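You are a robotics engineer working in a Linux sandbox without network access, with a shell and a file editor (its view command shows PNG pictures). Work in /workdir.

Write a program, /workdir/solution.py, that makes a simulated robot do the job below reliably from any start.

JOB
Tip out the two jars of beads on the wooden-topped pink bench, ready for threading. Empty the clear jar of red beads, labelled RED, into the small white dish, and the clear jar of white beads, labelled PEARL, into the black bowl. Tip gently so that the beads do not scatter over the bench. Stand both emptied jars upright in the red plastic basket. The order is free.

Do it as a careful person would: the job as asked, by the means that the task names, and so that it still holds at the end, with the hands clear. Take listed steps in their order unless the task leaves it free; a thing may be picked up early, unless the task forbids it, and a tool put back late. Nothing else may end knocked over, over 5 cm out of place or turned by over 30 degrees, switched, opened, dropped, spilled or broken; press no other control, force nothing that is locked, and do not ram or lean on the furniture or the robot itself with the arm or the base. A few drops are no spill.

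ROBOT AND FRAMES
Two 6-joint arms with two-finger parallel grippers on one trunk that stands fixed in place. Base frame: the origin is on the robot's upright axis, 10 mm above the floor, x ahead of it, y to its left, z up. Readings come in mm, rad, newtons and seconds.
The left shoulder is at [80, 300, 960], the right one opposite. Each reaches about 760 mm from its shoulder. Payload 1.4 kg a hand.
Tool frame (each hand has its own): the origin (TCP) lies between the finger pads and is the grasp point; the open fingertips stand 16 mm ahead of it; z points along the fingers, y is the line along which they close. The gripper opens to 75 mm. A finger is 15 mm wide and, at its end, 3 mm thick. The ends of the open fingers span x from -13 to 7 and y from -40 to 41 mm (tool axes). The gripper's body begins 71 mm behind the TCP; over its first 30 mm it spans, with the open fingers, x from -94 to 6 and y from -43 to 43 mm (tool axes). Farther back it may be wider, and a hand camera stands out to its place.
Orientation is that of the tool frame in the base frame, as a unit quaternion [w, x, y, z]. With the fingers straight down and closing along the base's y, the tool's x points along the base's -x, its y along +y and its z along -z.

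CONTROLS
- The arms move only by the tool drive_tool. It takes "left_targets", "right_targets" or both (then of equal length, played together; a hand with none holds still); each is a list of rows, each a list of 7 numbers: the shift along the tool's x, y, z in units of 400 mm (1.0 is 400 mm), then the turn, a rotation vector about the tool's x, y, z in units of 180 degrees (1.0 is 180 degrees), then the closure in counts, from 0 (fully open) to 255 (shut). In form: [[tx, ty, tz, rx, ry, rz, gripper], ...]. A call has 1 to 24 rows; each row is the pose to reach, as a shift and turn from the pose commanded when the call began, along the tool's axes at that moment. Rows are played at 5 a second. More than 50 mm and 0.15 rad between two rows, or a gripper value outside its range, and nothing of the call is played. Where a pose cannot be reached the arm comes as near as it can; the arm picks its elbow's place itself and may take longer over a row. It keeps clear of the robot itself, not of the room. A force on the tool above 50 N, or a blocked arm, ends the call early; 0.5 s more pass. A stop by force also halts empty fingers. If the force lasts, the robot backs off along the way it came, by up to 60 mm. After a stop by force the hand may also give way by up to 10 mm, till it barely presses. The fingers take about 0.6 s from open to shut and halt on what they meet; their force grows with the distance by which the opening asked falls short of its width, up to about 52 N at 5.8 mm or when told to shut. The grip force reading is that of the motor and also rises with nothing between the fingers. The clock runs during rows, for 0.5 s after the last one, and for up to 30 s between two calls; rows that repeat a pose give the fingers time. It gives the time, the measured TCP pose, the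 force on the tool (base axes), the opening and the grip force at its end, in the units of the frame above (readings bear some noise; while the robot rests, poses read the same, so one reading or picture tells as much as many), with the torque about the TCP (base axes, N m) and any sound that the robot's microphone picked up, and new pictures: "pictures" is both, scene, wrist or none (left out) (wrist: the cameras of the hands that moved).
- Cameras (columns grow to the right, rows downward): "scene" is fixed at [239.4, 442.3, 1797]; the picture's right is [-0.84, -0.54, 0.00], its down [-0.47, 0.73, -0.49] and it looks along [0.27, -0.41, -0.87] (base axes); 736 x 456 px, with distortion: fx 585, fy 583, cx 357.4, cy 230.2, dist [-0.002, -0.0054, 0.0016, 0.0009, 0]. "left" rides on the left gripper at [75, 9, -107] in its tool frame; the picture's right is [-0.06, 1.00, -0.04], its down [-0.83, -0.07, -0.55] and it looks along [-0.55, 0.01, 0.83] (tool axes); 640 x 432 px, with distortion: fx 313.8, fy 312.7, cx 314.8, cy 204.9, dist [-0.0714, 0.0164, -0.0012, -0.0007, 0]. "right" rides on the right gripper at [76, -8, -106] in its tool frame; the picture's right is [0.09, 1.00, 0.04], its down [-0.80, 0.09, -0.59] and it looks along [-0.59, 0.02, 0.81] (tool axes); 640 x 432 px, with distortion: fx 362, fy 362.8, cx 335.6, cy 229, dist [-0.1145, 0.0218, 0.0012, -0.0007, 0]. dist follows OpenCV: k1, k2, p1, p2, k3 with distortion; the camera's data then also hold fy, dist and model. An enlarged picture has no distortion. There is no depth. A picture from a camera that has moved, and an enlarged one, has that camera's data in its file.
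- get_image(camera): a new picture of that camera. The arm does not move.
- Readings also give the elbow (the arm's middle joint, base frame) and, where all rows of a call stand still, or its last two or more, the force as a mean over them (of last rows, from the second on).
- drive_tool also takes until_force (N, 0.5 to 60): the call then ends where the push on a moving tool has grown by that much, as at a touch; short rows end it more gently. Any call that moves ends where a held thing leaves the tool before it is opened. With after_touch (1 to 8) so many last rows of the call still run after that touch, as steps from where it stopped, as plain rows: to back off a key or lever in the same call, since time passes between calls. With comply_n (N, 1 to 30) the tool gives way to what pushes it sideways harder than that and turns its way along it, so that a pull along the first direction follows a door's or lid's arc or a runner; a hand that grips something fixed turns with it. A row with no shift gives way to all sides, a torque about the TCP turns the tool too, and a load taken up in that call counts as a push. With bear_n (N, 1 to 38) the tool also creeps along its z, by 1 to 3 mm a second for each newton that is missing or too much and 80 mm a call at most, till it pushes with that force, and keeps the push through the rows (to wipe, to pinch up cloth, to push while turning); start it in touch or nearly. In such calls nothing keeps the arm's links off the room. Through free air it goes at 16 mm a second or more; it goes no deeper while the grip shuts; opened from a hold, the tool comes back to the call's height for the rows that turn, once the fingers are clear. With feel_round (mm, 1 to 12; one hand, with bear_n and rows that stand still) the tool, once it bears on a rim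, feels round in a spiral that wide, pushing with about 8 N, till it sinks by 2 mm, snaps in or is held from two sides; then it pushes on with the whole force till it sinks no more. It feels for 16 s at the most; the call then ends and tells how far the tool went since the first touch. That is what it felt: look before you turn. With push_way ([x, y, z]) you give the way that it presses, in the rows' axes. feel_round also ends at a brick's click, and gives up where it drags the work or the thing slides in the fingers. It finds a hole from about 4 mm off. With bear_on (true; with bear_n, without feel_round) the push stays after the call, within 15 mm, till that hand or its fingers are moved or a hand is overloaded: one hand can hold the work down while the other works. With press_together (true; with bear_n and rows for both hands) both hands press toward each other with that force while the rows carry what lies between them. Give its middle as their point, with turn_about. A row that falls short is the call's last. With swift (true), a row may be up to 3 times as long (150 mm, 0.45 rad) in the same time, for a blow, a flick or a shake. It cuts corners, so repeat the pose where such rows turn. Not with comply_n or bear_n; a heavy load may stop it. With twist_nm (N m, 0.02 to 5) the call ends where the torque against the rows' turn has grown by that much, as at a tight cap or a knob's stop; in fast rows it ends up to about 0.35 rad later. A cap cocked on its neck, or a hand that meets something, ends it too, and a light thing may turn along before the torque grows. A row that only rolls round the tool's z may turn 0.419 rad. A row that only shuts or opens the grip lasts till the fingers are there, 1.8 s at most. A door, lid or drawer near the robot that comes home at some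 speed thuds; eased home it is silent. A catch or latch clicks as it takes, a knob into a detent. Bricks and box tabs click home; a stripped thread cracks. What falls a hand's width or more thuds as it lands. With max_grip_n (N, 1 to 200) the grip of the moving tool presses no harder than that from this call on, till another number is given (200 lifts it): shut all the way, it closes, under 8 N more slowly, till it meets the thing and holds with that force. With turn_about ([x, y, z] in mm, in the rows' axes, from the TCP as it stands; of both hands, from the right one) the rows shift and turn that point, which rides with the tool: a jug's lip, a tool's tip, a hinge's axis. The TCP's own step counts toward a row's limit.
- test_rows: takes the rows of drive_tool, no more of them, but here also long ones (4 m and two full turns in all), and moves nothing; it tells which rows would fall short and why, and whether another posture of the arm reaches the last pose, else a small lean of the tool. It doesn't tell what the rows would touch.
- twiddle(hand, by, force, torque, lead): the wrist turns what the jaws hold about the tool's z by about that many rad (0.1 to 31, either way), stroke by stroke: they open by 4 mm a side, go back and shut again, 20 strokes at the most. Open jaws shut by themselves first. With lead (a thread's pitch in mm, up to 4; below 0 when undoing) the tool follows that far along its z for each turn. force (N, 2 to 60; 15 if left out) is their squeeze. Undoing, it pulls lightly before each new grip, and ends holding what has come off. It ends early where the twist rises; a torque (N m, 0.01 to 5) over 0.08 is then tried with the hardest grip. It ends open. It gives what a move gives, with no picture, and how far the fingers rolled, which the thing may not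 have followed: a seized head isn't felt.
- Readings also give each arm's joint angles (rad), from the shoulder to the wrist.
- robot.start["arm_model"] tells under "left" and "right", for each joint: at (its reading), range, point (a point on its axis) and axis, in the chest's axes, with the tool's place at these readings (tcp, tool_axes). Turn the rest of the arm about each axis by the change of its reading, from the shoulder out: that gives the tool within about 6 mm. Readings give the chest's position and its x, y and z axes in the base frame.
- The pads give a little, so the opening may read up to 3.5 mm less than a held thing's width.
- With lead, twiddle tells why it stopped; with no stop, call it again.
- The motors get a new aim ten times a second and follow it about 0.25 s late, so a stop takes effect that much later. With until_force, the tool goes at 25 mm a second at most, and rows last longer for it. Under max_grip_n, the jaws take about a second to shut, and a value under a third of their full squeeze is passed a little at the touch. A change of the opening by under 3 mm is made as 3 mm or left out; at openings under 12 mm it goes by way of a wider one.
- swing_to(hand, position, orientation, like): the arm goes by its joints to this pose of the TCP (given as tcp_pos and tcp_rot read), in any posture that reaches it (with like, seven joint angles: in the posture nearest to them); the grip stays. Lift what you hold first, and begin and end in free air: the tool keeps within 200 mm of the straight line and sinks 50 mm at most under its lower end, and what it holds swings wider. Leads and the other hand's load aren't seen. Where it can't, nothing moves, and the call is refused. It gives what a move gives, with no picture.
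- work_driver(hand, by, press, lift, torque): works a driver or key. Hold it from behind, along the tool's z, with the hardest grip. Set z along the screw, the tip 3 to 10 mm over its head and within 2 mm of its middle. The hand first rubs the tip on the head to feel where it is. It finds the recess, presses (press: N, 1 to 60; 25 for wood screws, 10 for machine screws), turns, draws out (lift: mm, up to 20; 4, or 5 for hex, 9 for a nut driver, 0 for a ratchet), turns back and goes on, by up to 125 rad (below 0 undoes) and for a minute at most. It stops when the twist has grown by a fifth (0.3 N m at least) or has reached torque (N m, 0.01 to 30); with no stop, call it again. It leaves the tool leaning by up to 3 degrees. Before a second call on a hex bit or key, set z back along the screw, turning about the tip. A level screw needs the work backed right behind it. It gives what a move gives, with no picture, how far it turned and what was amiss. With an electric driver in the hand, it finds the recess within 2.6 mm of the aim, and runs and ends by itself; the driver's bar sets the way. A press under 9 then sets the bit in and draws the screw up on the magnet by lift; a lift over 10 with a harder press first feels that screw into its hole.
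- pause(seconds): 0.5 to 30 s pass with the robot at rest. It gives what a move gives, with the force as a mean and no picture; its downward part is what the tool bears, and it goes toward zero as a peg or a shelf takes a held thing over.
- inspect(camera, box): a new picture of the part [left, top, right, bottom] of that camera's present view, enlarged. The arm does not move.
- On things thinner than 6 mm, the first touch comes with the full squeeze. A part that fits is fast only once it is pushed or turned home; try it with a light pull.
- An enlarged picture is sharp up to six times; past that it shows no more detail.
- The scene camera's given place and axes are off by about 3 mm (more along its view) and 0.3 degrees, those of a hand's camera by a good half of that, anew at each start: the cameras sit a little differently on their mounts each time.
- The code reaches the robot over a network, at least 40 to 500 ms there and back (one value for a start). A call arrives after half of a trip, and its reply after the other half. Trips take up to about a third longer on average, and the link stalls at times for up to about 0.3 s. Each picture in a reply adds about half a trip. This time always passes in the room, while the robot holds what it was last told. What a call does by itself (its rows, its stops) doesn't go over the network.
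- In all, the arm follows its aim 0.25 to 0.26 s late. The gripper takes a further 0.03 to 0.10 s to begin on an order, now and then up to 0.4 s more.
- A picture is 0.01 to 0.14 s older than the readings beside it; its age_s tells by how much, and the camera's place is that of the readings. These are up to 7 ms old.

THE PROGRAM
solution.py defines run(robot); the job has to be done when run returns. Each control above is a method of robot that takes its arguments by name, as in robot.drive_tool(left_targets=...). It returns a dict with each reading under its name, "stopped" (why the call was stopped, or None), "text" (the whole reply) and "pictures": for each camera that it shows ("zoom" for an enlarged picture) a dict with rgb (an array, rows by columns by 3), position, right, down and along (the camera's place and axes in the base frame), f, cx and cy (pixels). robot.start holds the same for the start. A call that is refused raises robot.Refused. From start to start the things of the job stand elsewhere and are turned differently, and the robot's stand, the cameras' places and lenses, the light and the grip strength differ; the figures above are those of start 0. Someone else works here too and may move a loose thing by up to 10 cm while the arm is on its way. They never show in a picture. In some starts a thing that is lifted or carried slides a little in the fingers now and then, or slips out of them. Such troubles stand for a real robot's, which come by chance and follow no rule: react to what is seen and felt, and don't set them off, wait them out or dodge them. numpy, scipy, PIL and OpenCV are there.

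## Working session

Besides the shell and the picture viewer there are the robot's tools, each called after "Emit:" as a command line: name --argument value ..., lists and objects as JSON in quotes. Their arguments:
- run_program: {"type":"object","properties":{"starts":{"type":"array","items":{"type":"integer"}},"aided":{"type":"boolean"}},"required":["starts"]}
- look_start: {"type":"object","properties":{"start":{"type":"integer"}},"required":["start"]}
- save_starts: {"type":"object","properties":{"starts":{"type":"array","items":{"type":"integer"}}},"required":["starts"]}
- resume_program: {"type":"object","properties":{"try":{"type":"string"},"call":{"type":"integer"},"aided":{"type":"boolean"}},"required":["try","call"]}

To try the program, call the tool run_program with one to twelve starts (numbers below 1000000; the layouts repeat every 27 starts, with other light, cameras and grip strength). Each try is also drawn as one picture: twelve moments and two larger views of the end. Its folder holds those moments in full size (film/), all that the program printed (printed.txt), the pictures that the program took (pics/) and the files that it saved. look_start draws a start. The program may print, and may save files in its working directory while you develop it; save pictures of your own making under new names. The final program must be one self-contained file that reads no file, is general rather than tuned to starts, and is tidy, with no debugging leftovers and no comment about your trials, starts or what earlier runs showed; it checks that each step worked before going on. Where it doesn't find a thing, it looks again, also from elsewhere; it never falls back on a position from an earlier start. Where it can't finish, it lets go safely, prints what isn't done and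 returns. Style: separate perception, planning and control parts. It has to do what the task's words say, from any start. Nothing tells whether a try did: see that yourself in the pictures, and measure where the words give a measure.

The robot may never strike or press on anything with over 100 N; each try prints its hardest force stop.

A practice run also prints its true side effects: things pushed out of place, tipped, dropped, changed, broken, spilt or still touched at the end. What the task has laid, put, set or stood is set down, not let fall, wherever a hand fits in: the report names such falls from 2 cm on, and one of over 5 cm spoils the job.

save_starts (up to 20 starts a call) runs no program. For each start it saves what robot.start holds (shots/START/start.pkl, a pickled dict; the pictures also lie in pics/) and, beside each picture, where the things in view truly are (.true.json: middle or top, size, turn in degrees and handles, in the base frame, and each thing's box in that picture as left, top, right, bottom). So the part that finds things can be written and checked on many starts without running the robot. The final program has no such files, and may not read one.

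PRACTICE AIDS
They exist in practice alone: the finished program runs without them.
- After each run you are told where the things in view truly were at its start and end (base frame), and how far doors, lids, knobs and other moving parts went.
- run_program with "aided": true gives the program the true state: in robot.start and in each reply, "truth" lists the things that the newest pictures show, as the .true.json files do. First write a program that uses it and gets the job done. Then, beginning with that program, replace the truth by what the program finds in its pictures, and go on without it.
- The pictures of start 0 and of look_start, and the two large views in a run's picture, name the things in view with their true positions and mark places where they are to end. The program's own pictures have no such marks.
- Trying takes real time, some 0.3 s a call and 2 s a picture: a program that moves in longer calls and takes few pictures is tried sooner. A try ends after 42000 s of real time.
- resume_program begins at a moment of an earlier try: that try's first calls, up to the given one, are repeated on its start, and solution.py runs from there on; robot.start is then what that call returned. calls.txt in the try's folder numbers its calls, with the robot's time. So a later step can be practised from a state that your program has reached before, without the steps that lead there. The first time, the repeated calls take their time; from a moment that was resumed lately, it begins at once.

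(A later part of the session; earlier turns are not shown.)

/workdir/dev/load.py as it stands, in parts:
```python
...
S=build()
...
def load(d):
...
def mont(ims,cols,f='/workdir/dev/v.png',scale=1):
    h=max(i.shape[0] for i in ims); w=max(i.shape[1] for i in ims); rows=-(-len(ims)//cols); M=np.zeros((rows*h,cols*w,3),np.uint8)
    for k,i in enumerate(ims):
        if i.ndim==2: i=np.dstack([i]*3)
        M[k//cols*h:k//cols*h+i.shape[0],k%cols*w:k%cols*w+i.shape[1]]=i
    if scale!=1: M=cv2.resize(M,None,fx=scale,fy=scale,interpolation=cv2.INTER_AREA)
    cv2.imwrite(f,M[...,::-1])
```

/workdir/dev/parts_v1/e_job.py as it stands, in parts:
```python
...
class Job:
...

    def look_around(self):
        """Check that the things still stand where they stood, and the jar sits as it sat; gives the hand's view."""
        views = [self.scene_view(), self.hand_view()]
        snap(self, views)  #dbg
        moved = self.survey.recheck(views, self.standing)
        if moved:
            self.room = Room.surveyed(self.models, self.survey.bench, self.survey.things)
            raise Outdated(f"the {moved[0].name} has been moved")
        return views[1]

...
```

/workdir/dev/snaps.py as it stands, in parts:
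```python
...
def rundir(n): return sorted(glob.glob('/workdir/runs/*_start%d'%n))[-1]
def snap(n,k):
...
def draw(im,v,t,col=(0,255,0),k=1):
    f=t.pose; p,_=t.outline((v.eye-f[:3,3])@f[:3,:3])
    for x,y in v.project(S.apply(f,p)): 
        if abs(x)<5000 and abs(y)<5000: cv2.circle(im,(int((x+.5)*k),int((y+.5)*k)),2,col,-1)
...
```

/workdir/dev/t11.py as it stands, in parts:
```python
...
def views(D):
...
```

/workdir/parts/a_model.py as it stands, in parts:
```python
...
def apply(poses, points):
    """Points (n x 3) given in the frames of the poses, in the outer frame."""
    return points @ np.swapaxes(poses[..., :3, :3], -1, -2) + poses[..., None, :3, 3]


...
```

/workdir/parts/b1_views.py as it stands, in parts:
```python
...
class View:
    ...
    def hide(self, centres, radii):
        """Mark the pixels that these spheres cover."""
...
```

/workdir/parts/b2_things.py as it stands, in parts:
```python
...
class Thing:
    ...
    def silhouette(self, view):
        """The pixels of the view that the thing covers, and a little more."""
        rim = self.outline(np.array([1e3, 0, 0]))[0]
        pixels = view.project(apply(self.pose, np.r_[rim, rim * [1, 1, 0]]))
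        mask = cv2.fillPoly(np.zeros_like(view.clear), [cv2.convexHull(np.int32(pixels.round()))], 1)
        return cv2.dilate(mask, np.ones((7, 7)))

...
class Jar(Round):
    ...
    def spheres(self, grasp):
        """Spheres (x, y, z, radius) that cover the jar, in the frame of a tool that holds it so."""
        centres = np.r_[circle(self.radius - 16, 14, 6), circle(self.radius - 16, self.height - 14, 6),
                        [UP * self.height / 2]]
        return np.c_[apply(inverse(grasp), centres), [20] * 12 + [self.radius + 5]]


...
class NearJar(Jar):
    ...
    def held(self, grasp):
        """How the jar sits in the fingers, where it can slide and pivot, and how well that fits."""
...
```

```bash
cd /workdir && cat parts/b4_bench.py parts/c1_world.py parts/c2_plan.py
```

```text
# ------------------------------------------------------- perception: the bench

class BenchEdge(Thing):
    """A stretch of the bench's border, with the wood on the side of its x axis."""

    def __init__(self, views, things, headings, gaps):
        """Find the edge with one of these headings, at one of these distances from the nearest thing."""
        super().__init__("bench edge", "wood", things[0].base, [0, 270, 0], np.zeros(3))
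        feet = np.array([thing.foot for thing in things])
        heading, gap = grid(headings, gaps).reshape(-1, 2).T
        offset = (level(heading) @ (feet - feet.mean(0)).T).min(1) - gap
        places = np.c_[feet.mean(0) + level(heading) * offset[:, None], heading]
        self.score, place = self.best_of(views, places, [6, 6, 0, 0.03 if len(headings) > 1 else 0.002])
        self.put(place)

    def outline(self, eyes):
        return np.linspace(-1, 1, 40)[:, None] * self.size.value, unit(self.size.value)

    def probes(self):
        points = self.outline(None)[0][::3]
        return points + [14, 0, 0], np.r_[points - [14, 0, 0], points[::2] - [90, 0, 0]]

    def depth(self, points):
        return (points - self.foot) @ self.pose[:3, 0]


class Bench:
    """The extent of the bench, and how high it is built up with things other than those of the job."""

    STEP, REACH = 3.0, 840.0  # of the views as laid flat on the bench
    TALLEST = 215.0

    def __init__(self, views, things):
        self.middle = np.mean([thing.foot for thing in things], 0)
        self.height = self.middle[2]
        clearest = BenchEdge(views, things, np.arange(0, 360, 3) * DEG, np.arange(25, 250, 8))
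        edges = [BenchEdge(views, things, [clearest.place.value[2] + turn * np.pi / 2], np.arange(25, 300, 3))
                 for turn in range(4)]
        facing = np.argmin([edge.depth(np.zeros(3)) for edge in edges])
        self.front, self.back = edges[facing], edges[facing - 2]
        end = max(edges[facing - 1], edges[facing - 3], key=lambda edge: edge.score)
        self.ends = [end] if end.score > 0.3 else []
        say('edges', np.array([edges[facing - k].score for k in (0, 2, 1, 3)]), self.front.place.value[2] / DEG, self.front.depth(np.array([0 * UP, self.back.foot])))  #dbg
        self.cells = stack(*np.moveaxis(Room.CELLS, -1, 0), self.height)
        self.clutter = self._carve(self._backgrounds(views, things))
        for thing in things:
            self.clutter[thing.footprint(self.cells) < 10] = 0

    def inset(self, points):
        """How far the points lie within the bench's front edge and ends."""
        return np.min([edge.depth(points) for edge in (self.front, *self.ends)], 0)

    def _backgrounds(self, views, things):
        """Each view, laid flat: where it shows the bare bench or wall, and where it tells anything at all."""
        def haze(image):
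            small = cv2.resize(np.float32(image), None, fx=1 / 8, fy=1 / 8, interpolation=cv2.INTER_AREA)
            return cv2.resize(blur(small, 2.5), image.shape[1::-1])

        offsets = np.arange(-self.REACH, self.REACH, self.STEP)
        plane = self.middle + grid(offsets, offsets, [0])[:, :, 0]
        wall = self.back.depth(plane) < -4
        top = (self.inset(plane) > 4) & (self.back.depth(plane) > 4)
        flats = {}
        for view in views:
            pixels = view.project(plane)
            tint, clear = sample(view.tint, pixels), sample(view.clear, pixels) > 0.99
            covered = {thing: sample(thing.silhouette(view), pixels) > 0 for thing in things}
            clear_of_things = clear & (top | wall) & ~np.any(list(covered.values()), 0)
            wood = top & clear_of_things & (sample(view.colours["wood"], pixels) > 0.5)
            if wood.sum() > 500:
                tint -= np.median(tint[wood], 0)
                bare = (wood & (norm(tint / [0.16, 0.25, 0.9]) < 1)) | (wall & clear_of_things)
                known = np.any([covered[thing] & clear & (sample(view.colours[thing.colour], pixels) > 0.5)
                                for thing in things if thing.colour in ("red", "black")], 0)
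                flats[view] = tint, bare, clear_of_things, known
        tints = np.sort([np.where(bare[..., None], tint, np.inf) for tint, bare, _, _ in flats.values()], 0)
        counts = np.isfinite(tints).sum(0)
        usual = np.where(counts > 2 * top[..., None], np.take_along_axis(tints, counts[None] // 2, 0)[0], 0)
        for view, (tint, _, clear, known) in flats.items():
            change = (tint - usual) * CONTRAST
            alike = clear * ramp(norm(change), 0.35, 0.15)
            for _ in range(2):
                sheen = haze(change * alike[..., None]) / (haze(alike) + 0.05)[..., None]
                alike = clear * ramp(norm(change - sheen), 0.2, 0.1)
            yield view, np.float32(stack(np.maximum(alike, known), clear | known))

    def _carve(self, backgrounds):
        """For each cell, the height up to which nearly all views find something in their way."""
        heights = np.arange(0, self.TALLEST, Room.STEP)
        votes = np.zeros((len(heights),) + self.cells.shape[:2], np.float32)
        for view, background in backgrounds:
            eye = view.eye - self.middle
            vote = background @ np.float32([-4, 1])
            for layer, height in zip(votes, heights[heights < eye[2] - 30]):
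                scale = eye[2] / (eye[2] - height)
                corner = eye[:2] + (Room.LOW - view.eye)[:2] * scale + self.REACH
                layer += cv2.warpAffine(vote, np.c_[np.eye(2) * scale * Room.STEP, corner[::-1]] / self.STEP,
                                        layer.shape[::-1], flags=cv2.WARP_INVERSE_MAP | cv2.INTER_LINEAR)
        tops = heights[np.cumsum(np.clip(votes - 1, -1.5, 10), 0).argmax(0)]
        return ndimage.grey_opening(tops, 2) * (self.inset(self.cells) > -10)

# ------------------------------------------------------------------ planning

REST = np.array([0.0, -0.9, 2.0, 1.2, 0.0, 0.0])  # folded over the trunk, out of the scene camera's way
NOTHING = np.zeros((0, 4))


def corner_distance(first, second):
    """Signed distance from the region in which both signed distances are negative."""
    return np.hypot(np.maximum(first, 0), np.maximum(second, 0)) + np.minimum(np.maximum(first, second), 0)


def segment_distance(points, start, end):
    """Horizontal distance from the line segment between two points."""
    offset, line = (points - start)[..., :2], (end - start)[..., :2]
    share = np.clip((offset * line).sum(-1) / np.maximum(norm(line), 1e-6) ** 2, 0, 1)
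    return norm(offset - share[..., None] * line)


def deck_distance(points):
    """Horizontal distance from the deck on which the arms stand."""
    return corner_distance(np.abs(points[..., 0] - 68) - 137, np.abs(points[..., 1]) - 445)


class Room:
    """Distances from what the job leaves alone: columns of given heights, and the robot's trunk."""

    STEP, RANGE = 6.0, 20  # the size of a cell, and the most cells over which distances are told
    LOW, HIGH = np.array([-300.0, -1150, 820]), np.array([1000.0, 1150, 1500])
    CELLS = grid(np.arange(LOW[0], HIGH[0], STEP), np.arange(LOW[1], HIGH[1], STEP))

    def __init__(self, tops, ceilings):
        heights = np.arange(self.LOW[2], self.HIGH[2], self.STEP)
        tops = np.where(deck_distance(self.CELLS) < 0, 922, tops)
        mast = norm(self.CELLS - [-25, 0])
        tops = np.where(mast < 35, np.inf, tops)
        ceilings = np.where(mast < 150, 1380, ceilings)
        layers = np.array([cv2.distanceTransform(np.uint8((tops < height) & (height < ceilings)), cv2.DIST_L2, 0) ** 2
                           for height in heights])
        squares = np.minimum(layers, self.RANGE ** 2)
        for gap in range(1, self.RANGE):
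            np.minimum(squares[gap:], layers[:-gap] + gap ** 2, out=squares[gap:])
            np.minimum(squares[:-gap], layers[gap:] + gap ** 2, out=squares[:-gap])
        self.field = np.moveaxis((np.sqrt(squares) - 0.5) * self.STEP, 0, 2)

    @classmethod
    def unseen(cls, models):
        """Before the survey, only the air above the trunk and high up near the shoulders counts as free."""
        near = np.min([norm(cls.CELLS - model.base[:2]) for model in models], 0) < 520
        return cls(np.where(deck_distance(cls.CELLS) < 80, 922, np.where(near, 1055, np.inf)), np.inf)

    @classmethod
    def surveyed(cls, models, bench, things):
        """The bench as mapped. Away from the work, where thin things could go unseen, it counts as built up."""
        cells = bench.cells
        corners = [thing.foot for thing in things] + [model.origin for model in models]
        between = np.min([segment_distance(cells, *pair) for pair in combinations(corners, 2)], 0) < 110
        beside = np.min([thing.footprint(cells) for thing in things], 0) < 250
        on_bench, from_wall = bench.inset(cells) > 0, bench.back.depth(cells)
        mapped = between | (beside & ~(on_bench & (from_wall < 260))) | (deck_distance(cells) < 80)
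        tops = bench.height + np.where(mapped, bench.clutter, bench.TALLEST)
        return cls(np.where(from_wall < 5, np.inf, tops), np.where(from_wall < 175, bench.height + 270, np.inf))

    def distance(self, points):
        index = np.clip(((points - self.LOW) / self.STEP + 0.5).astype(np.int32), 0, np.array(self.field.shape) - 1)
        return self.field[index[..., 0], index[..., 1], index[..., 2]]


class Space:
    """The clearance of one arm, with what it carries, from a list of obstacles."""

    def __init__(self, model, obstacles, carried=NOTHING):
        self.model, self.obstacles, self.carried = model, obstacles, carried

    def _resting_arm_distance(self, points):
        sideways = np.abs(points[..., 1] + self.model.base[1]) - 70
        return corner_distance(corner_distance(points[..., 0] - 260, sideways), points[..., 2] - 1350)

    def distance(self, points):
        distance = self._resting_arm_distance(points)
        for obstacle in self.obstacles:
            distance = np.minimum(distance, obstacle.distance(points))
        return distance

    def clearance(self, postures):
        flat = np.reshape(postures, (-1, 6))
        result = np.empty(len(flat))
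        riding = len(self.model.hand_spheres) + len(self.carried)
        for first in range(0, len(flat), 500):
            part = flat[first:first + 500]
            centres, radii = self.model.spheres(part, self.carried)
            gaps = self.distance(centres) - radii
            own = self.model.upper_arm_distance(part, centres[:, :riding]) - radii[:riding]
            result[first:first + 500] = np.minimum(gaps.min(1), own.min(1))
        return result.reshape(np.shape(postures)[:-1])


class Router:
    """Finds a path between two postures by growing a random tree from each."""

    REACH = np.array([500.0, 450, 400, 240, 170, 130])  # about how far a joint's turn moves the hand

    def __init__(self, space, start, goal, upright=None):
        """`upright` is a direction in the tool frame that has to keep pointing up."""
        self.space, self.model, self.upright = space, space.model, upright
        self.ends = np.array([start, goal])
        self.end_clearance = space.clearance(self.ends)
        self.least_leeway = min(0.04, self.model.leeway(self.ends).min() - 1e-6)
        self.most_tilt = max(30 * DEG, self._tilt(self.ends).max() + 2 * DEG)
        self.margin = 0.0
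        self.random = np.random.default_rng(0)

    def _tilt(self, postures):
        if self.upright is None:
            return np.zeros(len(postures))
        return np.arccos(np.clip(self.model.nominal(postures)[:, 2, :3] @ self.upright, -1, 1))

    def _valid(self, postures):
        away = norm((postures[:, None] - self.ends) * self.REACH)
        needed = np.minimum(self.margin, (self.end_clearance - 4 + 0.15 * away).min(1))
        return ((self.space.clearance(postures) >= needed) & (self._tilt(postures) <= self.most_tilt)
                & (self.model.leeway(postures) >= self.least_leeway))

    def _advance(self, start, aim):
        """The last valid posture on the way to the aim, and whether it is the aim."""
        line = np.linspace(start, aim, int(norm((aim - start) * self.REACH) / 10) + 2)
        valid = self._valid(line)
        return (aim, True) if valid.all() else (line[max(int(0.8 * valid.argmin()) - 1, 0)], False)

    def _waypoints(self, count):
        """Random valid postures: the ends' tool poses, raised, turned and moved about."""
        tools = self.model.forward(self.ends)
        end = self.random.integers(0, 2, count)
        spread = self.random.uniform(0, 1, (count, 1))
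        share = self.random.uniform(0, 1, (count, 1)) * spread
        places = (1 - share) * tools[end, :3, 3] + share * tools[1 - end, :3, 3]
        places += spread * self.random.normal([0, 0, 100], [130, 130, 100], (count, 3))
        turns = rot(2, spread[:, 0] * self.random.normal(0, 1, count))
        postures = self.model.solve(pose(turns @ tools[end, :3, :3], places))
        postures = np.clip(postures + spread * self.random.normal(0, 0.12, (count, 6)),
                           self.model.low + 0.12, self.model.high - 0.12)
        return postures[self._valid(postures)]

    def _connect(self):
        if self._advance(*self.ends)[1]:
            return list(self.ends)
        trees = [[[end]] for end in self.ends]  # each node is the whole branch that leads to it

        def grow(tree, aim):
            branch = tree[norm((np.array([node[-1] for node in tree]) - aim) * self.REACH).argmin()]
            reached, arrived = self._advance(branch[-1], aim)
            tree.append(branch + [reached])
            return arrived

        for turn, aim in enumerate(self._waypoints(3000)[:500]):
            grow(trees[turn % 2], aim)
            if grow(trees[1 - turn % 2], trees[turn % 2][-1][-1]):
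                return trees[0][-1] + trees[1][-1][::-1][1:]
        return None

    def _shorten(self, path):
        path = [posture for a, b in zip(path, path[1:]) for posture in np.linspace(a, b, 5)[:-1]] + [path[-1]]
        for _ in range(40):
            first, last = np.sort(self.random.integers(0, len(path), 2))
            if last > first + 1 and self._advance(path[first], path[last])[1]:
                path = path[:first + 1] + path[last:]

    def path(self):
        for self.margin in (40.0, 28.0, 18.0, 10.0):
            path = self._connect()
            if path is not None:
                say('route', self.margin, self.end_clearance.round(), len(path))  #dbg
                return self._shorten(path)
        raise StepFailed(f"the {self.model.hand} arm has no free path")


def plan_lookouts(space, camera, middle, count, seed=0):
    """Unlike postures from which the hand's camera sees the bench around `middle`."""
    model = space.model
    random = np.random.default_rng(seed)
    postures = random.uniform([-1, -0.9, 0.7, -0.5, -1.1, -1.8], [1, 0.8, 2.5, 1.4, 1.1, 1.8], (40000, 6))
    postures[:, 0] += bearing(middle - model.origin)
    cameras = model.forward(postures) @ model.mount
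    facing = (unit(middle - cameras[:, :3, 3]) * cameras[:, :3, 2]).sum(1) > 0.8
    postures, cameras = postures[facing], cameras[facing]
    spots = middle + np.r_[circle(90, 0, 6), circle(170, 60, 10), circle(250, 0, 14)]
    seen = sample(camera.clear, camera.project_local(apply(inverse(cameras), spots))).mean(1)
    rays = cameras[:, :3, 3] - middle
    worth = seen + 0.6 * unit(rays)[:, 2] - norm(rays) / 2500
    worth[(space.clearance(postures) < 30) | (model.leeway(postures) < 0.1)] = -np.inf
    traits = np.c_[cameras[:, :3, 3] / 150, postures[:, 3:] * [1, 1.5, 0.7]]
    novelty = np.full(len(postures), 2.5)
    chosen = []
    for _ in range(count):
        chosen.append((worth + 0.25 * novelty).argmax())
        novelty = np.minimum(novelty, norm(traits - traits[chosen[-1]]))
    return sorted(postures[chosen], key=lambda posture: posture[5])


def plan_standby(space, grasp, eye, spot):
    """A posture that holds a jar upright over the trunk, well out of the line from the eye to the spot."""
    model = space.model
    headings = np.arange(-1.6, 1.7, 0.2)
    tools = pose(rot(2, headings) @ grasp[:3, :3], model.origin + 300 * level(headings) + 170 * UP)
    postures = model.solve(tools)
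    aside = norm(np.cross(model.spheres(postures, NOTHING)[0] - eye, unit(spot - eye))).min(1)
    return postures[np.argmax(np.minimum(aside, 220) - 20 * np.abs(headings) - 1e3 * (space.clearance(postures) < 30))]


def pour_poses(jar, vessel, heading, spin, tilts):
    """Poses of a jar that tips toward the heading, its lip just above the vessel and short of its middle."""
    axes = rot(2, heading) @ rot(1, tilts)
    height = vessel.height + 12 + jar.height * np.maximum(np.cos(tilts), 0)
    lip = vessel.foot - 0.33 * vessel.radius * level(heading) + height[..., None] * UP
    return pose(axes @ rot(2, spin), lip - axes @ [jar.radius, 0, jar.height])


@dataclass
class Step:
    """What one hand is to do next with a jar, and the risk of all that is then left to do with it."""
    action: str         # pick, pour, set down or stow
    hand: str
    risk: float
    grasp: np.ndarray
    target: np.ndarray  # the jar's pose; for a pour, its heading and spin


class Planner:
    """Weighs the ways to get one jar emptied and into the basket, with regrasps on the bench if need be."""

    # Pitch, height and shortfall: firm grasps, and fingertip pinches that draw a far jar nearer.
    GRASPS = side_grasp(*np.array([*product(np.r_[15:41:5] * DEG, (68, 78, 88), [0]),
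                                   *product(np.r_[9:22:3] * DEG, [92], (12, 18, 24, 29, 34))]).T)
    # Shifts of the tool in the jar's frame: where the open hand comes from, and where it lifts the jar to.
    BENCH_MOVES = np.array([[-55.0, 0, 15], [-15, 0, 25]])
    BASKET_MOVES = np.array([[-45.0, 0, 45], [-5, 0, 80]])
    TILTS = np.arange(45, 126, 10) * DEG
    REGRASP_RISK = 0.3

    def __init__(self, models, room, survey, jar, vessel):
        """`vessel` is None for a jar that is empty already."""
        self.models, self.room, self.survey, self.jar, self.vessel = models, room, survey, jar, vessel
        self.others = [thing for thing in survey.things if thing is not jar]

    @staticmethod
    def is_pinch(grasps):
        return grasps[..., 0, 3] < -11

    def _risk(self, model, tools):
        """The risk of paths of tool poses, from their least clearance and least leeway."""
        postures = model.solve(tools)
        leeway = model.leeway(postures).min(-1)
        usable = leeway > 0.03
        clearance = Space(model, [self.room, *self.others]).clearance(postures[usable]).min(-1)
        risk = np.full(leeway.shape, np.inf)
        risk[usable] = np.exp((4 - clearance) / 7) + 0.2 * np.exp(-leeway[usable] / 0.07)
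        return risk

    def _stances(self, model, grasps, feet, moves):
        """Risks and jar poses for taking or leaving the jar: by foot, heading and grasp."""
        headings = bearing(feet - model.origin)[:, None] + np.arange(-72, 73, 12) * DEG
        jars = pose(rot(2, headings), feet[:, None])
        paths = shifted(grasps[:, None], np.r_[[np.zeros(3)], moves / 2, moves])
        askew = 0.02 * np.linspace(-1, 1, headings.shape[1])[:, None] ** 2
        return self._risk(model, jars[:, :, None, None] @ paths) + askew, jars

    def _pours(self, model, grasps):
        """Risks of the pours, by pour and grasp, and their headings and spins."""
        pours = grid(np.arange(0, 360, 12), np.arange(-36, 37, 18)).reshape(-1, 2) * DEG
        jars = pour_poses(self.jar, self.vessel, pours[:, :1], pours[:, 1:], self.TILTS)
        spheres = self.jar.spheres(np.eye(4))
        beside = Space(model, [self.room] + [thing for thing in self.others if thing is not self.vessel])
        clearance = (beside.distance(apply(jars, spheres[:, :3])) - spheres[:, 3]).min((1, 2))
        risk = self._risk(model, jars[:, None] @ grasps[:, None])
        risk += (np.exp(-clearance / 7) + 0.03 * pours[:, 1] ** 2)[:, None]
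        return risk + np.where(self.is_pinch(grasps), np.inf, ramp(grasps[:, 2, 3], 70, 100) * 0.08), pours

    def _stows(self, model, grasps):
        """Like _stances, for spots in the basket that lie over the bench and leave room for the other jar."""
        basket = self.survey.basket
        room = basket.size.value[:2] - self.jar.radius - 20
        spots = grid(np.linspace(-1, 1, 3) * room[0], np.linspace(-1, 1, 9) * room[1], [basket.FLOOR])
        feet = apply(basket.pose, spots.reshape(-1, 3))
        risk, jars = self._stances(model, grasps, feet, self.BASKET_MOVES)
        risk[self.survey.bench.inset(feet) < 20] = np.inf
        other, = (jar for jar in self.survey.jars if jar is not self.jar)
        if basket.footprint(other.foot) < 0:
            crowding = np.exp((self.jar.radius + 4 - other.footprint(feet)) / 7)
        else:
            in_way = segment_distance(feet[:, None, None], jars[..., :3, 3], (jars @ [-170, 0, 0, 1])[..., :3]) < 110
            crowding = np.where(in_way, 1, risk.min(2)).min((1, 2))
        return risk + crowding[:, None, None] + 0.3 * self.is_pinch(grasps), jars

    def _gap(self, feet):
        """The free room around a jar standing at these feet."""
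        bench = self.survey.bench
        bare = (bench.clutter < 6) & (bench.inset(bench.cells) > 0) & (bench.back.depth(bench.cells) > 0)
        spaces = np.float32(ndimage.distance_transform_edt(bare) * Room.STEP)
        gaps = [sample(spaces, (feet - Room.LOW)[..., 1::-1] / Room.STEP)]
        return np.min(gaps + [thing.footprint(feet) for thing in self.others], 0) - self.jar.radius

    def _free_spots(self):
        offsets = np.arange(-9, 10) * 45.0
        feet = self.jar.foot + grid(offsets, offsets, [0]).reshape(-1, 3)
        return feet[(self._gap(feet) > 15) & (self.room.distance(feet + 60 * UP) > 45)]

    def _best(self, feet, hand, held):
        """The best next step, if the jar may stand at these feet between grasps; the first is its own."""
        grasps = self.GRASPS if hand is None else np.r_[self.GRASPS, [held]]
        pinch = self.is_pinch(grasps)
        stances, stands = map(np.array, zip(*(self._stances(m, grasps, feet, self.BENCH_MOVES) for m in self.models)))
        stows, spots = map(np.array, zip(*(self._stows(model, grasps) for model in self.models)))
        drawn = (norm(feet - feet[0]) < 150) & (self._gap(np.linspace(feet[0], feet, 6)[1:]).min(0) > 8)
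        taking = stances.min(2) + np.where(pinch, (grasps[:, 0, 3] / 33) ** 8, 0)  # by arm, foot and grasp
        taking[:, 1:, pinch] = np.inf
        leaving = stances.min(2) + self.REGRASP_RISK + (pinch & ~drawn[:, None])
        leaving += norm(feet - feet[0])[:, None] / 10000

        def with_regrasps(direct):
            holding = direct
            for _ in range(3):
                detours = leaving + (taking + holding[:, None]).min((0, 2))[:, None]
                holding = np.minimum(direct, detours.min(1))
            return holding, detours

        direct = stows.min((1, 2))
        if self.vessel:
            pours, ways = map(np.array, zip(*(self._pours(model, grasps) for model in self.models)))
            direct = pours.min(1) + with_regrasps(direct)[0]
        holding, detours = with_regrasps(direct)
        if hand is None:
            total = taking[:, 0] + holding
            arm, grasp = np.unravel_index(total.argmin(), total.shape)
            self.why = taking[arm, 0, grasp]  #dbg
            return Step("pick", self.models[arm].hand, total.min(), grasps[grasp],
                        stands[arm, 0, stances[arm, 0, :, grasp].argmin()])
        arm = [model.hand for model in self.models].index(hand)
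        if holding[arm, -1] < direct[arm, -1]:
            foot = detours[arm, :, -1].argmin()
            action, target = "set down", stands[arm, foot, stances[arm, foot, :, -1].argmin()]
        elif self.vessel:
            action, target = "pour", ways[arm, pours[arm, :, -1].argmin()]
        else:
            action, target = "stow", spots[arm].reshape(-1, 4, 4)[stows[arm, ..., -1].argmin()]
        return Step(action, hand, holding[arm, -1], held, target)

    def next_step(self, hand=None, held=None):
        """The best next step for a jar that stands on the bench, or that a hand holds with this grasp."""
        step = self._best(self.jar.foot[None], hand, held)
        if step.risk > self.REGRASP_RISK:
            step = self._best(np.r_[[self.jar.foot], self._free_spots()], hand, held)
        return step
```

```bash
cd /workdir && cat dev/harness.py dev/snaps.py dev/load.py dev/ed.py dev/held.py dev/moves.py dev/t27.py dev/t32.py dev/t30.py dev/t31.py
```

```text
import pickle, time, traceback
np.set_printoptions(suppress=True, linewidth=220, precision=2)
_LOG = None
_T0 = time.time()
def say(*a):
    print('%4d' % (time.time() - _T0), *a, file=_LOG, flush=True)
class Rec:
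    def __init__(s, robot): s.r = robot; s.log = [('start', {}, robot.start)]; s.start = robot.start; s.Refused = robot.Refused
    def __getattr__(s, n):
        def f(**k):
            r = getattr(s.r, n)(**k); s.log.append((n, k, r)); return r
        return f
if 'run' in globals():
    _run = run
    def run(robot):
        global _LOG, REC
        _LOG = open('dbg.txt', 'w'); REC = robot = Rec(robot)
        try: _run(robot)
        except Exception: say(traceback.format_exc()); print('CRASH', traceback.format_exc()[-300:])
        finally: pickle.dump(robot.log, open('log.pkl', 'wb'))
_N = [0]
def snap(job, views):
    """Save the job's beliefs and the raw pictures of the latest views."""
    import copy
    pics = [(c, p, r.get('truth')) for n, k, r in REC.log[-len(views):] for c, p in r['pictures'].items()]
    d = dict(pics=pics, things=[(t.name, t.foot, t.place.value.copy(), t.size.value.copy()) for t in job.survey.things], held=job.held and job.held.name, grasp=job.grasp,
             hand=job.arm and job.arm.hand, postures={h: a.posture for h, a in job.arms.items()}, errors={h: a.model.error.copy() for h, a in job.arms.items()}, scene=job.scene_error.value.copy(), call=len(REC.log), where=[f.name for f in traceback.extract_stack()[-4:-1]])
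    pickle.dump(d, open('snap%02d.pkl' % _N[0], 'wb')); say('  snap', _N[0], len(REC.log) - 1); _N[0] += 1
def describe(s, m):
    g = s.grasp; d = '%s %s %.2f' % (s.action, s.hand[0], s.risk) + ' p%.0f h%.0f s%.0f' % (np.degrees(np.arcsin(-g[2, 2])), g[2, 3], -g[0, 3])
    if s.action == 'pour': return d + ' ' + str(s.target[:2] / DEG) + str(s.target[2:])
    r = s.target[:3, 3] - m.origin
    return d + ' r%.0f y%.0f' % (norm(r[:2]), (bearing(s.target[:3, 0]) - bearing(r)) / DEG) + ' @%.0f,%.0f' % tuple(s.target[:2, 3])
from load import *
from held import gauge
TN={'black bowl':'tint bowl','white dish':'bead dish','red basket':'plastic basket','RED jar':'red bead jar','PEARL jar':'pearl bead jar'}
_st={}
def start_of(d):
    import os,json
    if d not in _st:
        if os.path.exists(d+'/start.pkl'): _st[d]=pickle.load(open(d+'/start.pkl','rb'))
        else:
            _st[d]=pickle.load(open(d+'/log.pkl','rb'))[0][2]; pickle.dump(_st[d],open(d+'/start.pkl','wb'))
    return _st[d]
def rundir(n): return sorted(glob.glob('/workdir/runs/*_start%d'%n))[-1]
def snap(n,k):
    d=rundir(n); s=pickle.load(open(d+'/snap%02d.pkl'%k,'rb')); st=start_of(d)
    ms={h:S.ArmModel(st,h) for h in S.HANDS}
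    for h in ms: ms[h].error[:]=s['errors'][h]
    sv=S.Survey(); sv.top.value[:]=s['things'][0][1][2]
    for t,(name,foot,place,size) in zip(sv.things,s['things']):
        t.name=name; t.place.value[:]=t.place.mean[:]=place; t.size.value[:]=size
        if abs(foot[2]-sv.top.value[0])>1e-6: t.base=S.Estimate([foot[2]],[0])
    err=S.Estimate(s['scene'],np.zeros(6)); views=[]; T={}
    for c,p,tr in s['pics']:
        for t in tr or []: T[t['name']]=t
        v=S.SceneView(p,err) if c in('scene','zoom') else S.HandView(p,ms[c],*p['state'][1:4])
        for h in ms:
            if h!=c: ce,ra=ms[h].spheres(s['postures'][h],S.NOTHING); v.hide(ce,ra+6)
        views.append(v)
    held=[t for t in sv.things if t.name==s['held']]
    return types.SimpleNamespace(s=s,models=ms,survey=sv,views=views,truth=T,held=held[0] if held else None,grasp=s['grasp'],dir=d,where=s['where'])
def draw(im,v,t,col=(0,255,0),k=1):
    f=t.pose; p,_=t.outline((v.eye-f[:3,3])@f[:3,:3])
    for x,y in v.project(S.apply(f,p)): 
        if abs(x)<5000 and abs(y)<5000: cv2.circle(im,(int((x+.5)*k),int((y+.5)*k)),2,col,-1)
def over(o,v):
    im=v.rgb.copy()
    for t in o.survey.things:
        if t is o.held: t=S.HeldJar(t,o.views[-1].tool,o.grasp)
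        draw(im,v,t)
    return im
if __name__=='__main__':
    ims=[]
    for a in sys.argv[3:]:
        n,k=map(int,a.split(':')[:2]); o=snap(n,k); v=o.views[0 if a.endswith(':s') else -1]; im=over(o,v); cv2.putText(im,a,(5,20),0,.7,(255,255,0),2); ims.append(im)
    mont(ims,int(sys.argv[1]),scale=float(sys.argv[2]))
import pickle,sys,glob,numpy as np,cv2,importlib,time,re
sys.path.insert(0,'/workdir')
np.set_printoptions(suppress=True,linewidth=220,precision=2)
import types
def build(*names):
    S=types.ModuleType('S'); sys.modules['S']=S; S.say=print
    for f in sorted(glob.glob('/workdir/parts/*.py')): exec(compile(open(f).read(),f,'exec'),S.__dict__)
    return S
S=build()
SURVEYS=sorted(glob.glob('/workdir/runs/00[78]_start*'),key=lambda s:int(s.split('start')[1]))
NAMES={'red jar':'red bead jar','pearl jar':'pearl bead jar','dish':'bead dish','bowl':'tint bowl','basket':'plastic basket'}
def truth_of(n):
    import json
    T={}
    for k in (n%27,n%27+27):
        for f in glob.glob(f'/workdir/shots/{k}/**/*.true.json',recursive=True):
            d=json.load(open(f)); d=d if isinstance(d,list) else d['things']
            for t in d: T[t['name']]=t
    return T
def load(d):
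    if isinstance(d,int): d=[s for s in SURVEYS if s.endswith('start%d'%d)][0]
    log=pickle.load(open(d+'/log.pkl','rb')); st=log[0][2]
    models={h:S.ArmModel(st,h) for h in S.HANDS}; T=truth_of(int(d.split('start')[-1].strip('/'))); hv=[]; sc=[]; zo=[]
    for n,k,r in log:
        for t in r.get('truth',[]): T.setdefault(t['name'],t)
        if n=='start': continue
        for c,p in r.get('pictures',{}).items():
            if c=='scene': sc.append(p)
            elif c=='zoom': zo.append(p)
            elif 'state' in p: hv.append(p)
    return types.SimpleNamespace(models=models,truth=T,hand=hv,scene=sc,zoom=zo,start=st,log=log,name=d.split('/')[-1])
def mont(ims,cols,f='/workdir/dev/v.png',scale=1):
    h=max(i.shape[0] for i in ims); w=max(i.shape[1] for i in ims); rows=-(-len(ims)//cols); M=np.zeros((rows*h,cols*w,3),np.uint8)
    for k,i in enumerate(ims):
        if i.ndim==2: i=np.dstack([i]*3)
        M[k//cols*h:k//cols*h+i.shape[0],k%cols*w:k%cols*w+i.shape[1]]=i
    if scale!=1: M=cv2.resize(M,None,fx=scale,fy=scale,interpolation=cv2.INTER_AREA)
    cv2.imwrite(f,M[...,::-1])
def edit(f,*pairs):
    s=open('/workdir/parts/'+f).read()
    for a,b in pairs:
        assert s.count(a)==1,(f,s.count(a),a)
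        s=s.replace(a,b)
    open('/workdir/parts/'+f,'w').write(s)
def between(f,a,b,new):
    s=open('/workdir/parts/'+f).read(); i=s.index(a); j=s.index(b,i) if b else len(s)
    open('/workdir/parts/'+f,'w').write(s[:i]+new+s[j:])
from load import *
def gauge(d):
    s=pickle.load(open(d+'/snap00.pkl','rb')); T=truth_of(int(d.split('start')[-1]))
    for c,p,tr in s['pics']:
        for t in tr or []: T[t['name']]=t
    return np.mean([np.r_[T[b]['centre'][:2],T[b]['foot_top_z'][0]]-[t for t in s['things'] if t[0]==a][0][1] for a,b in(('black bowl','tint bowl'),('white dish','bead dish'))],0)
if __name__=='__main__':
  for d in sys.argv[1:]:
    st=pickle.load(open('/workdir/shots/0/start.pkl','rb')); g=gauge(d); print('==',d,g)
    for f in sorted(glob.glob(d+'/snap*.pkl')):
        s=pickle.load(open(f,'rb'))
        if not s['held']: continue
        m=S.ArmModel(st,s['hand']); m.error[:]=s['errors'][s['hand']]; tool=m.forward(s['postures'][s['hand']])
        J=tool@S.inverse(s['grasp']); c=J[:3,3]+50*J[:3,2]+g
        t=[t for _,_,tr in s['pics'] for t in tr or [] if t['name']==s['held'].split()[0].lower()+' bead jar']
        if not t: continue
        t=t[0]; print(f[-6:-4],s['where'][-2][:4],s['where'][-1][:4],((t["centre"]-c)@J[:3,:3]).round().astype(int),'tilt %.0f true %s'%(np.degrees(np.arccos(J[2,2])),t['tilt']),end=' | ')
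    print()
import pickle,sys,numpy as np
np.set_printoptions(suppress=True,precision=1,linewidth=200)
for d in sys.argv[1:]:
    try: log=pickle.load(open(d+'/log.pkl','rb'))
    except Exception: continue
    print('==',d); last={}
    for i,(n,k,r) in enumerate(log):
        if not r.get('pictures'): continue
        held=min(r.get('left_opening',75),r.get('right_opening',75))
        for t in r.get('truth') or []:
            p=t.get('centre')
            if p is None or not any(w in t['name'] for w in('jar','bowl','dish','basket','spoon','bottle','tin','box','tube','winder','bangle set','lace roll')): continue
            p=np.array(p); nm=t['name']
            if nm in last and np.linalg.norm(p-last[nm][1])>1.5:
                closed=any(min(x[2].get('left_opening',75),x[2].get('right_opening',75))<73 for x in log[last[nm][0]:i+1])
                near=min(np.linalg.norm(np.array(x[2][h+'_tcp_pos'])-q) for x in log[max(0,last[nm][0]-3):i+1] for h in('left','right') if h+'_tcp_pos' in x[2] for q in(p,last[nm][1]))
                if not('jar' in nm and closed and near<75): print('  ',nm,'calls',last[nm][0],i,p-last[nm][1],'near',round(near))
            last[nm]=(i,p)
from snaps import *
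import os
def survey_of(n):
    """Redo the survey of a run from its log."""
    d=rundir(n); f='/workdir/dev/sv_%d.pkl'%n
    if not os.path.exists(f):
        log=pickle.load(open(d+'/log.pkl','rb')); T={}; P=[]
        m=re.search(r'STEP (\d+)',open(d+'/dbg.txt').read()) if os.path.exists(d+'/dbg.txt') else None
        for nm,k,r in log[:int(m.group(1)) if m else None]:
            for t in r.get('truth',[]): T.setdefault(t['name'],t)
            if nm!='start': P+=[(c,p) for c,p in r.get('pictures',{}).items() if c!='zoom']
        pickle.dump((log[0][2],T,P),open(f,'wb'))
    st,T,P=pickle.load(open(f,'rb')); ms={h:S.ArmModel(st,h) for h in S.HANDS}; sv=S.Survey(); err=S.Estimate(np.zeros(6),[.3*S.DEG]*3+[3,3,5])
    v=S.SceneView([p for c,p in P if c=='scene'][0],err)
    for m in ms.values(): c,r=m.spheres(S.REST,S.NOTHING); v.hide(c,r+6)
    sv.glance(v)
    sv.views+=[S.HandView(p,ms[c],*p['state'][1:4]) for c,p in P if c!='scene' and 'state' in p and abs(p['state'][1]-S.REST).max()>.15]
    sv.measure(); return types.SimpleNamespace(survey=sv,models=ms,truth={**truth_of(n),**T},err=err)
if __name__=='__main__':
    S.say=lambda *a:0; A=[]
    for n in map(int,sys.argv[1:]):
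        o=survey_of(n); E=np.array([np.r_[o.truth[TN[t.name]]['centre'][:2],o.truth[TN[t.name]]['foot_top_z'][0]]-t.foot for t in o.survey.things])
        A.append([t.size.value for t in o.survey.things]); print(n,E.mean(0).round(1),S.norm(E-E[:2].mean(0)).round(1),flush=True)
    print(np.mean(A,0),np.std(A,0))
from t27 import *
S.say=lambda *a:0
for n in map(int,sys.argv[1:]):
    sv=survey_of(n).survey; W=S.Watch(sv.views[0],sv); d=rundir(n); out=[]; sp=[]; w=None
    for k in range(len(glob.glob(d+'/snap*'))):
        o=snap(n,k)
        if o.held:
            W.forget(o.held)
            if 'pour' in o.where[1:] and 'travel' not in o.where:
                v=o.views[1]; g,_=S.NearJar(sv.jars[0],v).held(o.grasp); P=v.tool@S.inverse(g)
                a=S.grid(np.linspace(2.3,4,7),np.linspace(6,40,8)).reshape(-1,2); ves=o.survey.dish if 'RED' in o.held.name else o.survey.bowl
                x=v.speckle(S.apply(P,30*S.level(a[:,0])+a[:,1:]*S.UP)); y=v.speckle(ves.foot+np.r_[S.circle(12,20,8),S.circle(26,20,16)])
                sp.append('%s/%s'%tuple('-' if z is None else '%.0f'%(z*1000) for z in(x,y)))
        if len(o.views)==2: out.append(int(W.bared(o.views[0]).sum()))
    f=lambda v:[round(1000*float(v.speckle(t.foot+np.r_[S.circle(8,t.height-10,6),S.circle(18,t.height-10,10)]) or -1)) for t in(sv.dish,sv.bowl)]
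    print(n,out,*sp,f(sv.views[0]),f(o.views[0]))
from t24 import *
A=[];B=[]
for n,k,v,true,nv in cases():
    j=S.Jar('j','milky',S.Estimate([true[2]],[0]),[36,3.6,100],[0,0,0]); N=S.NearJar(j,v); R=S.rot(2,S.bearing(v.tool[:3,2]))
    x,s=N.standing(true,6); A.append(np.r_[(x-true)@R,s,nv])
    B.append([N.standing(true+R@d,6)[1] for d in ([0,50,0],[0,-75,0],[80,0,0],[0,100,0])]+[N.standing(true+R@[10,15,0],6)[1]])
A=np.array(A);B=np.array(B)
for a in(2,1): print(A[A[:,4]==a].mean(0),A[A[:,4]==a].std(0))
print(np.sort(A[:,3])[:12]); print(np.percentile(B,[10,50,90,100],axis=0))
from t25 import *
E=[];ids=[];F=[];pk=None
for n,k,v,G,c,tilt in hcases():
    if pk is None or not np.allclose(pk,G): g=G
    pk=G; j=S.Jar('j','milky',None,[36,3.6,100],[0,0,0]); g2,s=S.NearJar(j,v).held(g); F.append((S.grasp_numbers(g2)-S.grasp_numbers(g))/[D,1,1]); g=g2
    P=v.tool@S.inverse(g); E.append(np.r_[(c-P[:3,3]-50*P[:3,2])@P[:3,:3],tilt-np.arccos(P[2,2])/D,s]); ids.append((n,k))
E=np.array(E); m=np.median(E,0); bad=np.flatnonzero((abs(E-m)[:,[0,2,3]]>[8,8,4]).any(1))
print(len(E),m,E.std(0),[('%d:%d'%ids[i],*E[i,[0,2,3]].round().astype(int).tolist(),round(float(E[i,4]),2)) for i in bad]); print(np.sort(E[:,4])[:12]); print(np.percentile(np.abs(F),[50,90],axis=0))
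```

```bash
cd /workdir && ls runs && cat runs/010_start109/dbg.txt | cut -c1-200 | head -120; ls runs/010_start109 | head -50; free -m; nproc
```

```text
003_start0
004_start0
004_start17
004_start9
005_start0
006_start0
007_start0
007_start5
008_start55
008_start56
008_start57
008_start58
008_start64
008_start66
008_start68
008_start69
008_start74
008_start75
008_start76
008_start78
009_start0
010_start109
010_start110
010_start111
010_start112
010_start114
010_start115
010_start116
010_start117
010_start118
010_start119
010_start120
010_start121
   2 route 40.0 [41. 28.] 2
   9 route 40.0 [41. 28.] 2
  17 route 40.0 [28. 41.] 6
  25 route 40.0 [41. 44.] 7
  31 route 40.0 [ 45. 124.] 2
  37 route 40.0 [124.  63.] 2
  47 route 40.0 [67. 44.] 3
  57 route 40.0 [34. 40.] 4
  61 route 40.0 [40. 35.] 7
  68 route 40.0 [35. 28.] 6
  75 route 40.0 [28. 61.] 2
  84 route 40.0 [61. 64.] 2
  90 route 40.0 [59. 47.] 7
  97 route 40.0 [46. 51.] 9
 104 route 40.0 [43. 31.] 7
 115 route 40.0 [31. 74.] 6
 125 route 40.0 [68. 35.] 3
 134 black bowl 0.73 [525.42 213.62 836.03   0.  ]
 135 white dish 0.73 [393.33 208.2  837.57   0.  ]
 136 red basket 0.82 [415.87 -63.61 843.16   1.71]
 137 jar 0.56 [742.92 235.65 841.12   0.  ]
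 138 jar 0.35 [799.79 121.85 840.71   0.  ]
 140 edges [0.28 0.27 0.75 0.38] 365.56975211720425 [-322.87  600.03]
 141 [('black bowl', array([512.45, 210.6 , 841.16]), array([48.73,  4.91, 53.95])), ('white dish', array([381.77, 205.8 , 841.16]), array([44.65,  7.05, 41.02])), ('red basket', array([414.61, -62.7 
 150 STEP 40 PEARL jar pick l 0.40 p20 h86 s0 r699 y-12 @742,235
 150 route 40.0 [140.  26.] 2
 175 route 40.0 [25. 18.] 4
 186   snap 0 44
 187   recheck black bowl 0.83
 187   recheck white dish 0.78
 187   recheck red basket 0.88
 187   recheck PEARL jar 0.44
 187      else 0.43 [-0.4  -3.13  0.   -0.  ]
 187   recheck RED jar 0.21
 187      else 0.21 [ 0.81 -6.82  0.    0.  ]
 194   snap 1 47
 194   recheck black bowl 0.81
 194   recheck white dish 0.76
 194   recheck red basket 0.88
 194   recheck PEARL jar 0.38
 194      else 0.38 [-3.08 -4.24  0.   -0.  ]
 194   recheck RED jar 0.23
 195      else 0.23 [-4.33  2.92  0.    0.  ]
 195   servo [-7.09 -1.1   0.  ] in tool [[-5.04 -4.79 50.29]]
 199   servo [-2.12 -0.77  0.  ] in tool [[ 1.03 -0.8  29.71]]
 203   snap 2 51
 203   at [-0.82  0.68 84.81] [-0.  0. 86.]
 208   grip 69.4
 215   snap 3 54
 221 STEP 55 PEARL jar pour l 0.24 p20 h84 s0 [264.  18.][]
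 221 route 40.0 [26. 31.] 6
 240   snap 4 57
 240   recheck black bowl 0.83
 240   recheck white dish 0.78
 240   recheck red basket 0.87
 240   recheck RED jar 0.27
 240      else 0.27 [-3.46  2.76  0.    0.  ]
 261   snap 5 61
 261   recheck black bowl 0.46
 261   recheck white dish 0.68
 261   recheck red basket 0.77
 261   recheck RED jar 0.4
 261      else 0.4 [-6.27  2.08  0.    0.  ]
 275   snap 6 64
 275   recheck black bowl 0.42
 275      else 0.41 [-3.29  0.2   0.    0.  ]
 275   recheck white dish 0.68
 275   recheck red basket 0.87
 275   recheck RED jar 0.44
 275      else 0.43 [-5.21  2.37  0.    0.  ]
 314   snap 7 70
 331   snap 8 74
 333 STEP 75 PEARL jar stow l 0.04 p20 h84 s0 r560 y-12 @473,-55
 333 route 40.0 [29. 44.] 5
 349   snap 9 77
 349   recheck black bowl 0.79
 349   recheck white dish 0.19
 349      else 0.41 [ 52.86 -44.95   0.    -0.  ]
 349   recheck red basket 0.87
 349   recheck RED jar 0.34
 349      else 0.34 [ 99.57 -71.25   0.     0.  ]
 350 FAILED the white dish has been moved
 352 STEP 78 PEARL jar stow l 0.04 p20 h84 s0 r560 y-12 @473,-55
 352 route 40.0 [89. 44.] 2
 362   snap 10 80
 362   recheck black bowl 0.79
 362   recheck white dish 0.43
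 362      else 0.42 [ 2.65 -3.29  0.   -0.  ]
 362   recheck red basket 0.87
 362   recheck RED jar 0.35
 362      else 0.35 [102.96 -69.75   0.     0.  ]
 370   snap 11 83
 370   recheck black bowl 0.73
 370   recheck white dish 0.0
 370      else 0.26 [  -1.3  -117.63    0.     -0.  ]
 370   recheck red basket 0.76
 370   recheck RED jar 0.33
 370      else 0.34 [102.88 -71.07   0.     0.  ]
 380   down [3.9  0.08 4.61]
 381   snap 12 86
 390   snap 13 90
 390   recheck black bowl 0.68
 390   recheck white dish 0.0
 390      else 0.03 [-18.64  58.48   0.    -0.  ]
 390   recheck red basket 0.77
 390   recheck PEARL jar 0.48
 390   recheck RED jar 0.33
 391      else 0.34 [102.11 -55.69   0.     0.  ]
 394 STEP 91 RED jar pick l 2.29 p15 h88 s29 r774 y-12 @797,119
 395 route 40.0 [34. 19.] 18
 408   snap 14 93
 408   recheck black bowl 0.68
 408   recheck white dish 0.0
 408      else 0.76 [-53.24  44.3    0.    -0.  ]
 408   recheck red basket 0.88
 408   recheck PEARL jar 0.8
 408   recheck RED jar 0.22
 408      else 0.21 [-0.79  3.56  0.    0.  ]
 409 FAILED the white dish has been moved
 413 STEP 94 RED jar pick l 1.98 p15 h88 s29 r774 y-12 @797,119
calls.txt
dbg.txt
film
film.png
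log.pkl
pics
printed.txt
snap00.pkl
snap01.pkl
snap02.pkl
snap03.pkl
snap04.pkl
snap05.pkl
snap06.pkl
snap07.pkl
snap08.pkl
snap09.pkl
snap10.pkl
snap11.pkl
snap12.pkl
snap13.pkl
snap14.pkl
snap15.pkl
snap16.pkl
snap17.pkl
snap18.pkl
snap19.pkl
snap20.pkl
snap21.pkl
snap22.pkl
snap23.pkl
snap24.pkl
snap25.pkl
snap26.pkl
snap27.pkl
snap28.pkl
snap29.pkl
snap30.pkl
snap31.pkl
snap32.pkl
snap33.pkl
snap34.pkl
snap35.pkl
snap36.pkl
snap37.pkl
snap38.pkl
snap39.pkl
solution.py
start.pkl
               total        used        free      shared  buff/cache   available
Mem:            3983         336        3104          13         766        3647
Swap:              0           0           0
2
```

View /workdir/runs/010_start109/film.png

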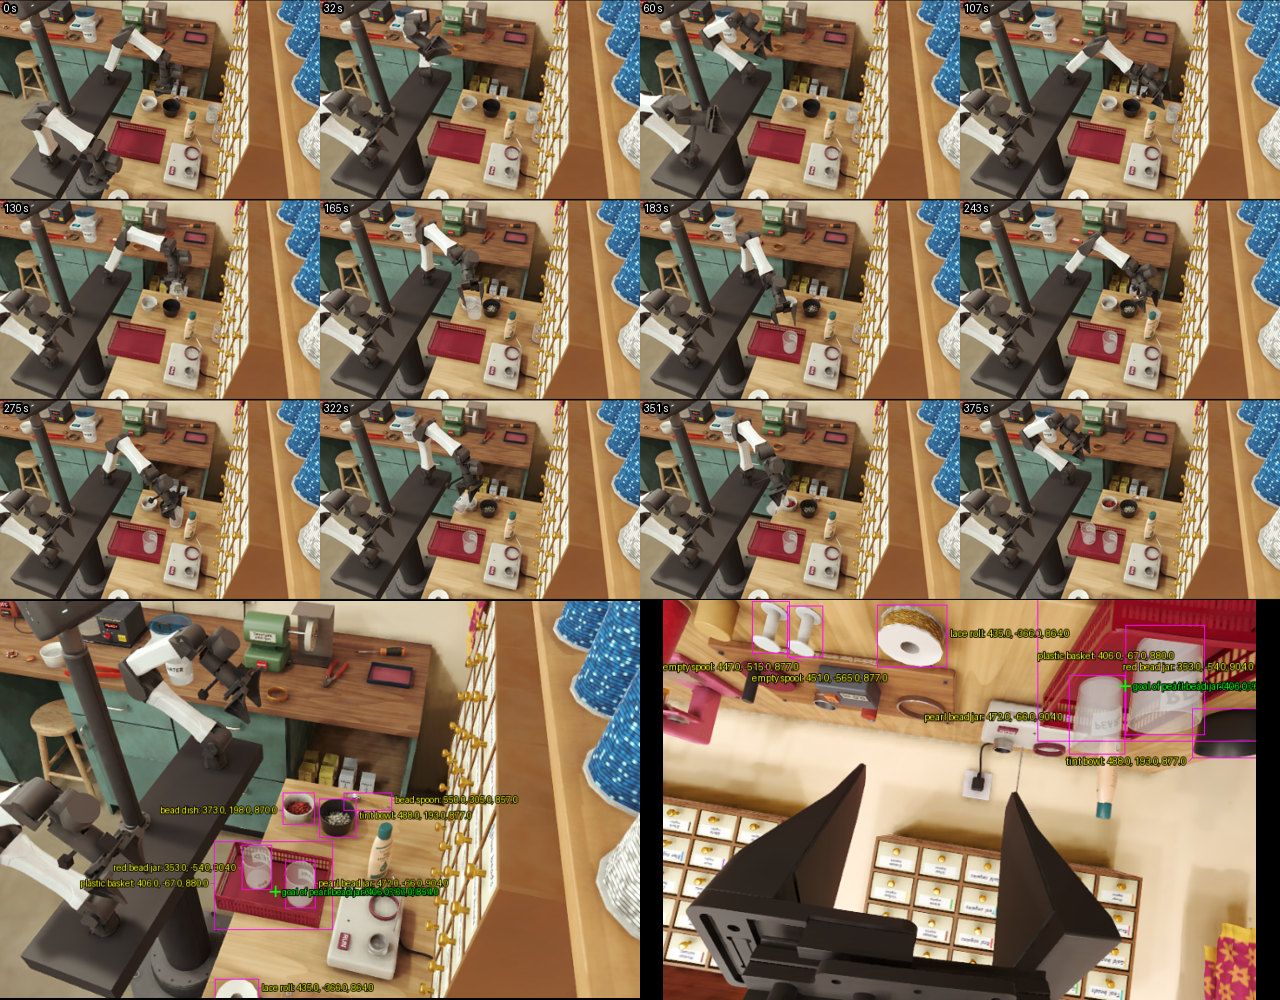

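```bash
cd /workdir/dev && cat > t33.py <<'E'
from snaps import *
S.say=lambda *a:0
ims=[]
for n in (0,109,111,112,116,118,119,121):
    d=rundir(n); out=[]
    for k in range(len(glob.glob(d+'/snap*'))):
        s=pickle.load(open(d+'/snap%02d.pkl'%k,'rb'))
        if 'pour' not in s['where'] or s['where'][-1]!='look_around': continue
        o=snap(n,k); ves=o.survey.dish if 'RED' in o.held.name else o.survey.bowl
        sp=o.held.spheres(o.grasp); c=S.apply(o.views[1].tool,sp[:,:3]); sh=[]
        for v in o.views:
            if v is o.views[0]: v.hide(c,sp[:,3]+6)
            m=ves.silhouette(v); sh.append(int(100*(m*v.clear).sum()/max(m.sum(),1)))
        out.append('%d%s:%d/%d'%(k,'t' if 'travel' in s['where'] else '',*sh))
        if n in(109,112,118) and len(ims)<18:
            im=o.views[1].rgb.copy(); draw(im,o.views[1],ves); cv2.putText(im,'%d:%d'%(n,k),(5,25),0,.9,(255,255,0),2); ims.append(im)
    print(n,*out)
mont(ims,3,scale=.55)
E
python3 t33.py
```

```text
0 4t:6/95 5:6/100 6:15/100 17t:32/92 18:2/99 19:33/91
109 4t:100/0 5:100/100 6:97/87 31t:42/0 32:53/100 33:48/89
111 5t:88/0 6:0/98 7:0/98 8:1/89 21t:84/99 22:44/99 23:0/87
112 4t:100/95 5:99/100 6:52/100 18t:53/98 19:1/99 20:5/89
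116 4t:76/0 5:100/100 6:61/85 17t:100/100 18:98/99 19:84/71
118 11t:100/0 12:100/100 13:63/82 30t:100/0 31t:100/75 32:100/99 33:91/85
119 4t:96/0 5:100/100 6:98/89 23t:100/95 24:100/100 25:97/80
121 4t:100/94 5:100/99 6:52/98 26t:100/0 27:98/99 28:89/70
```

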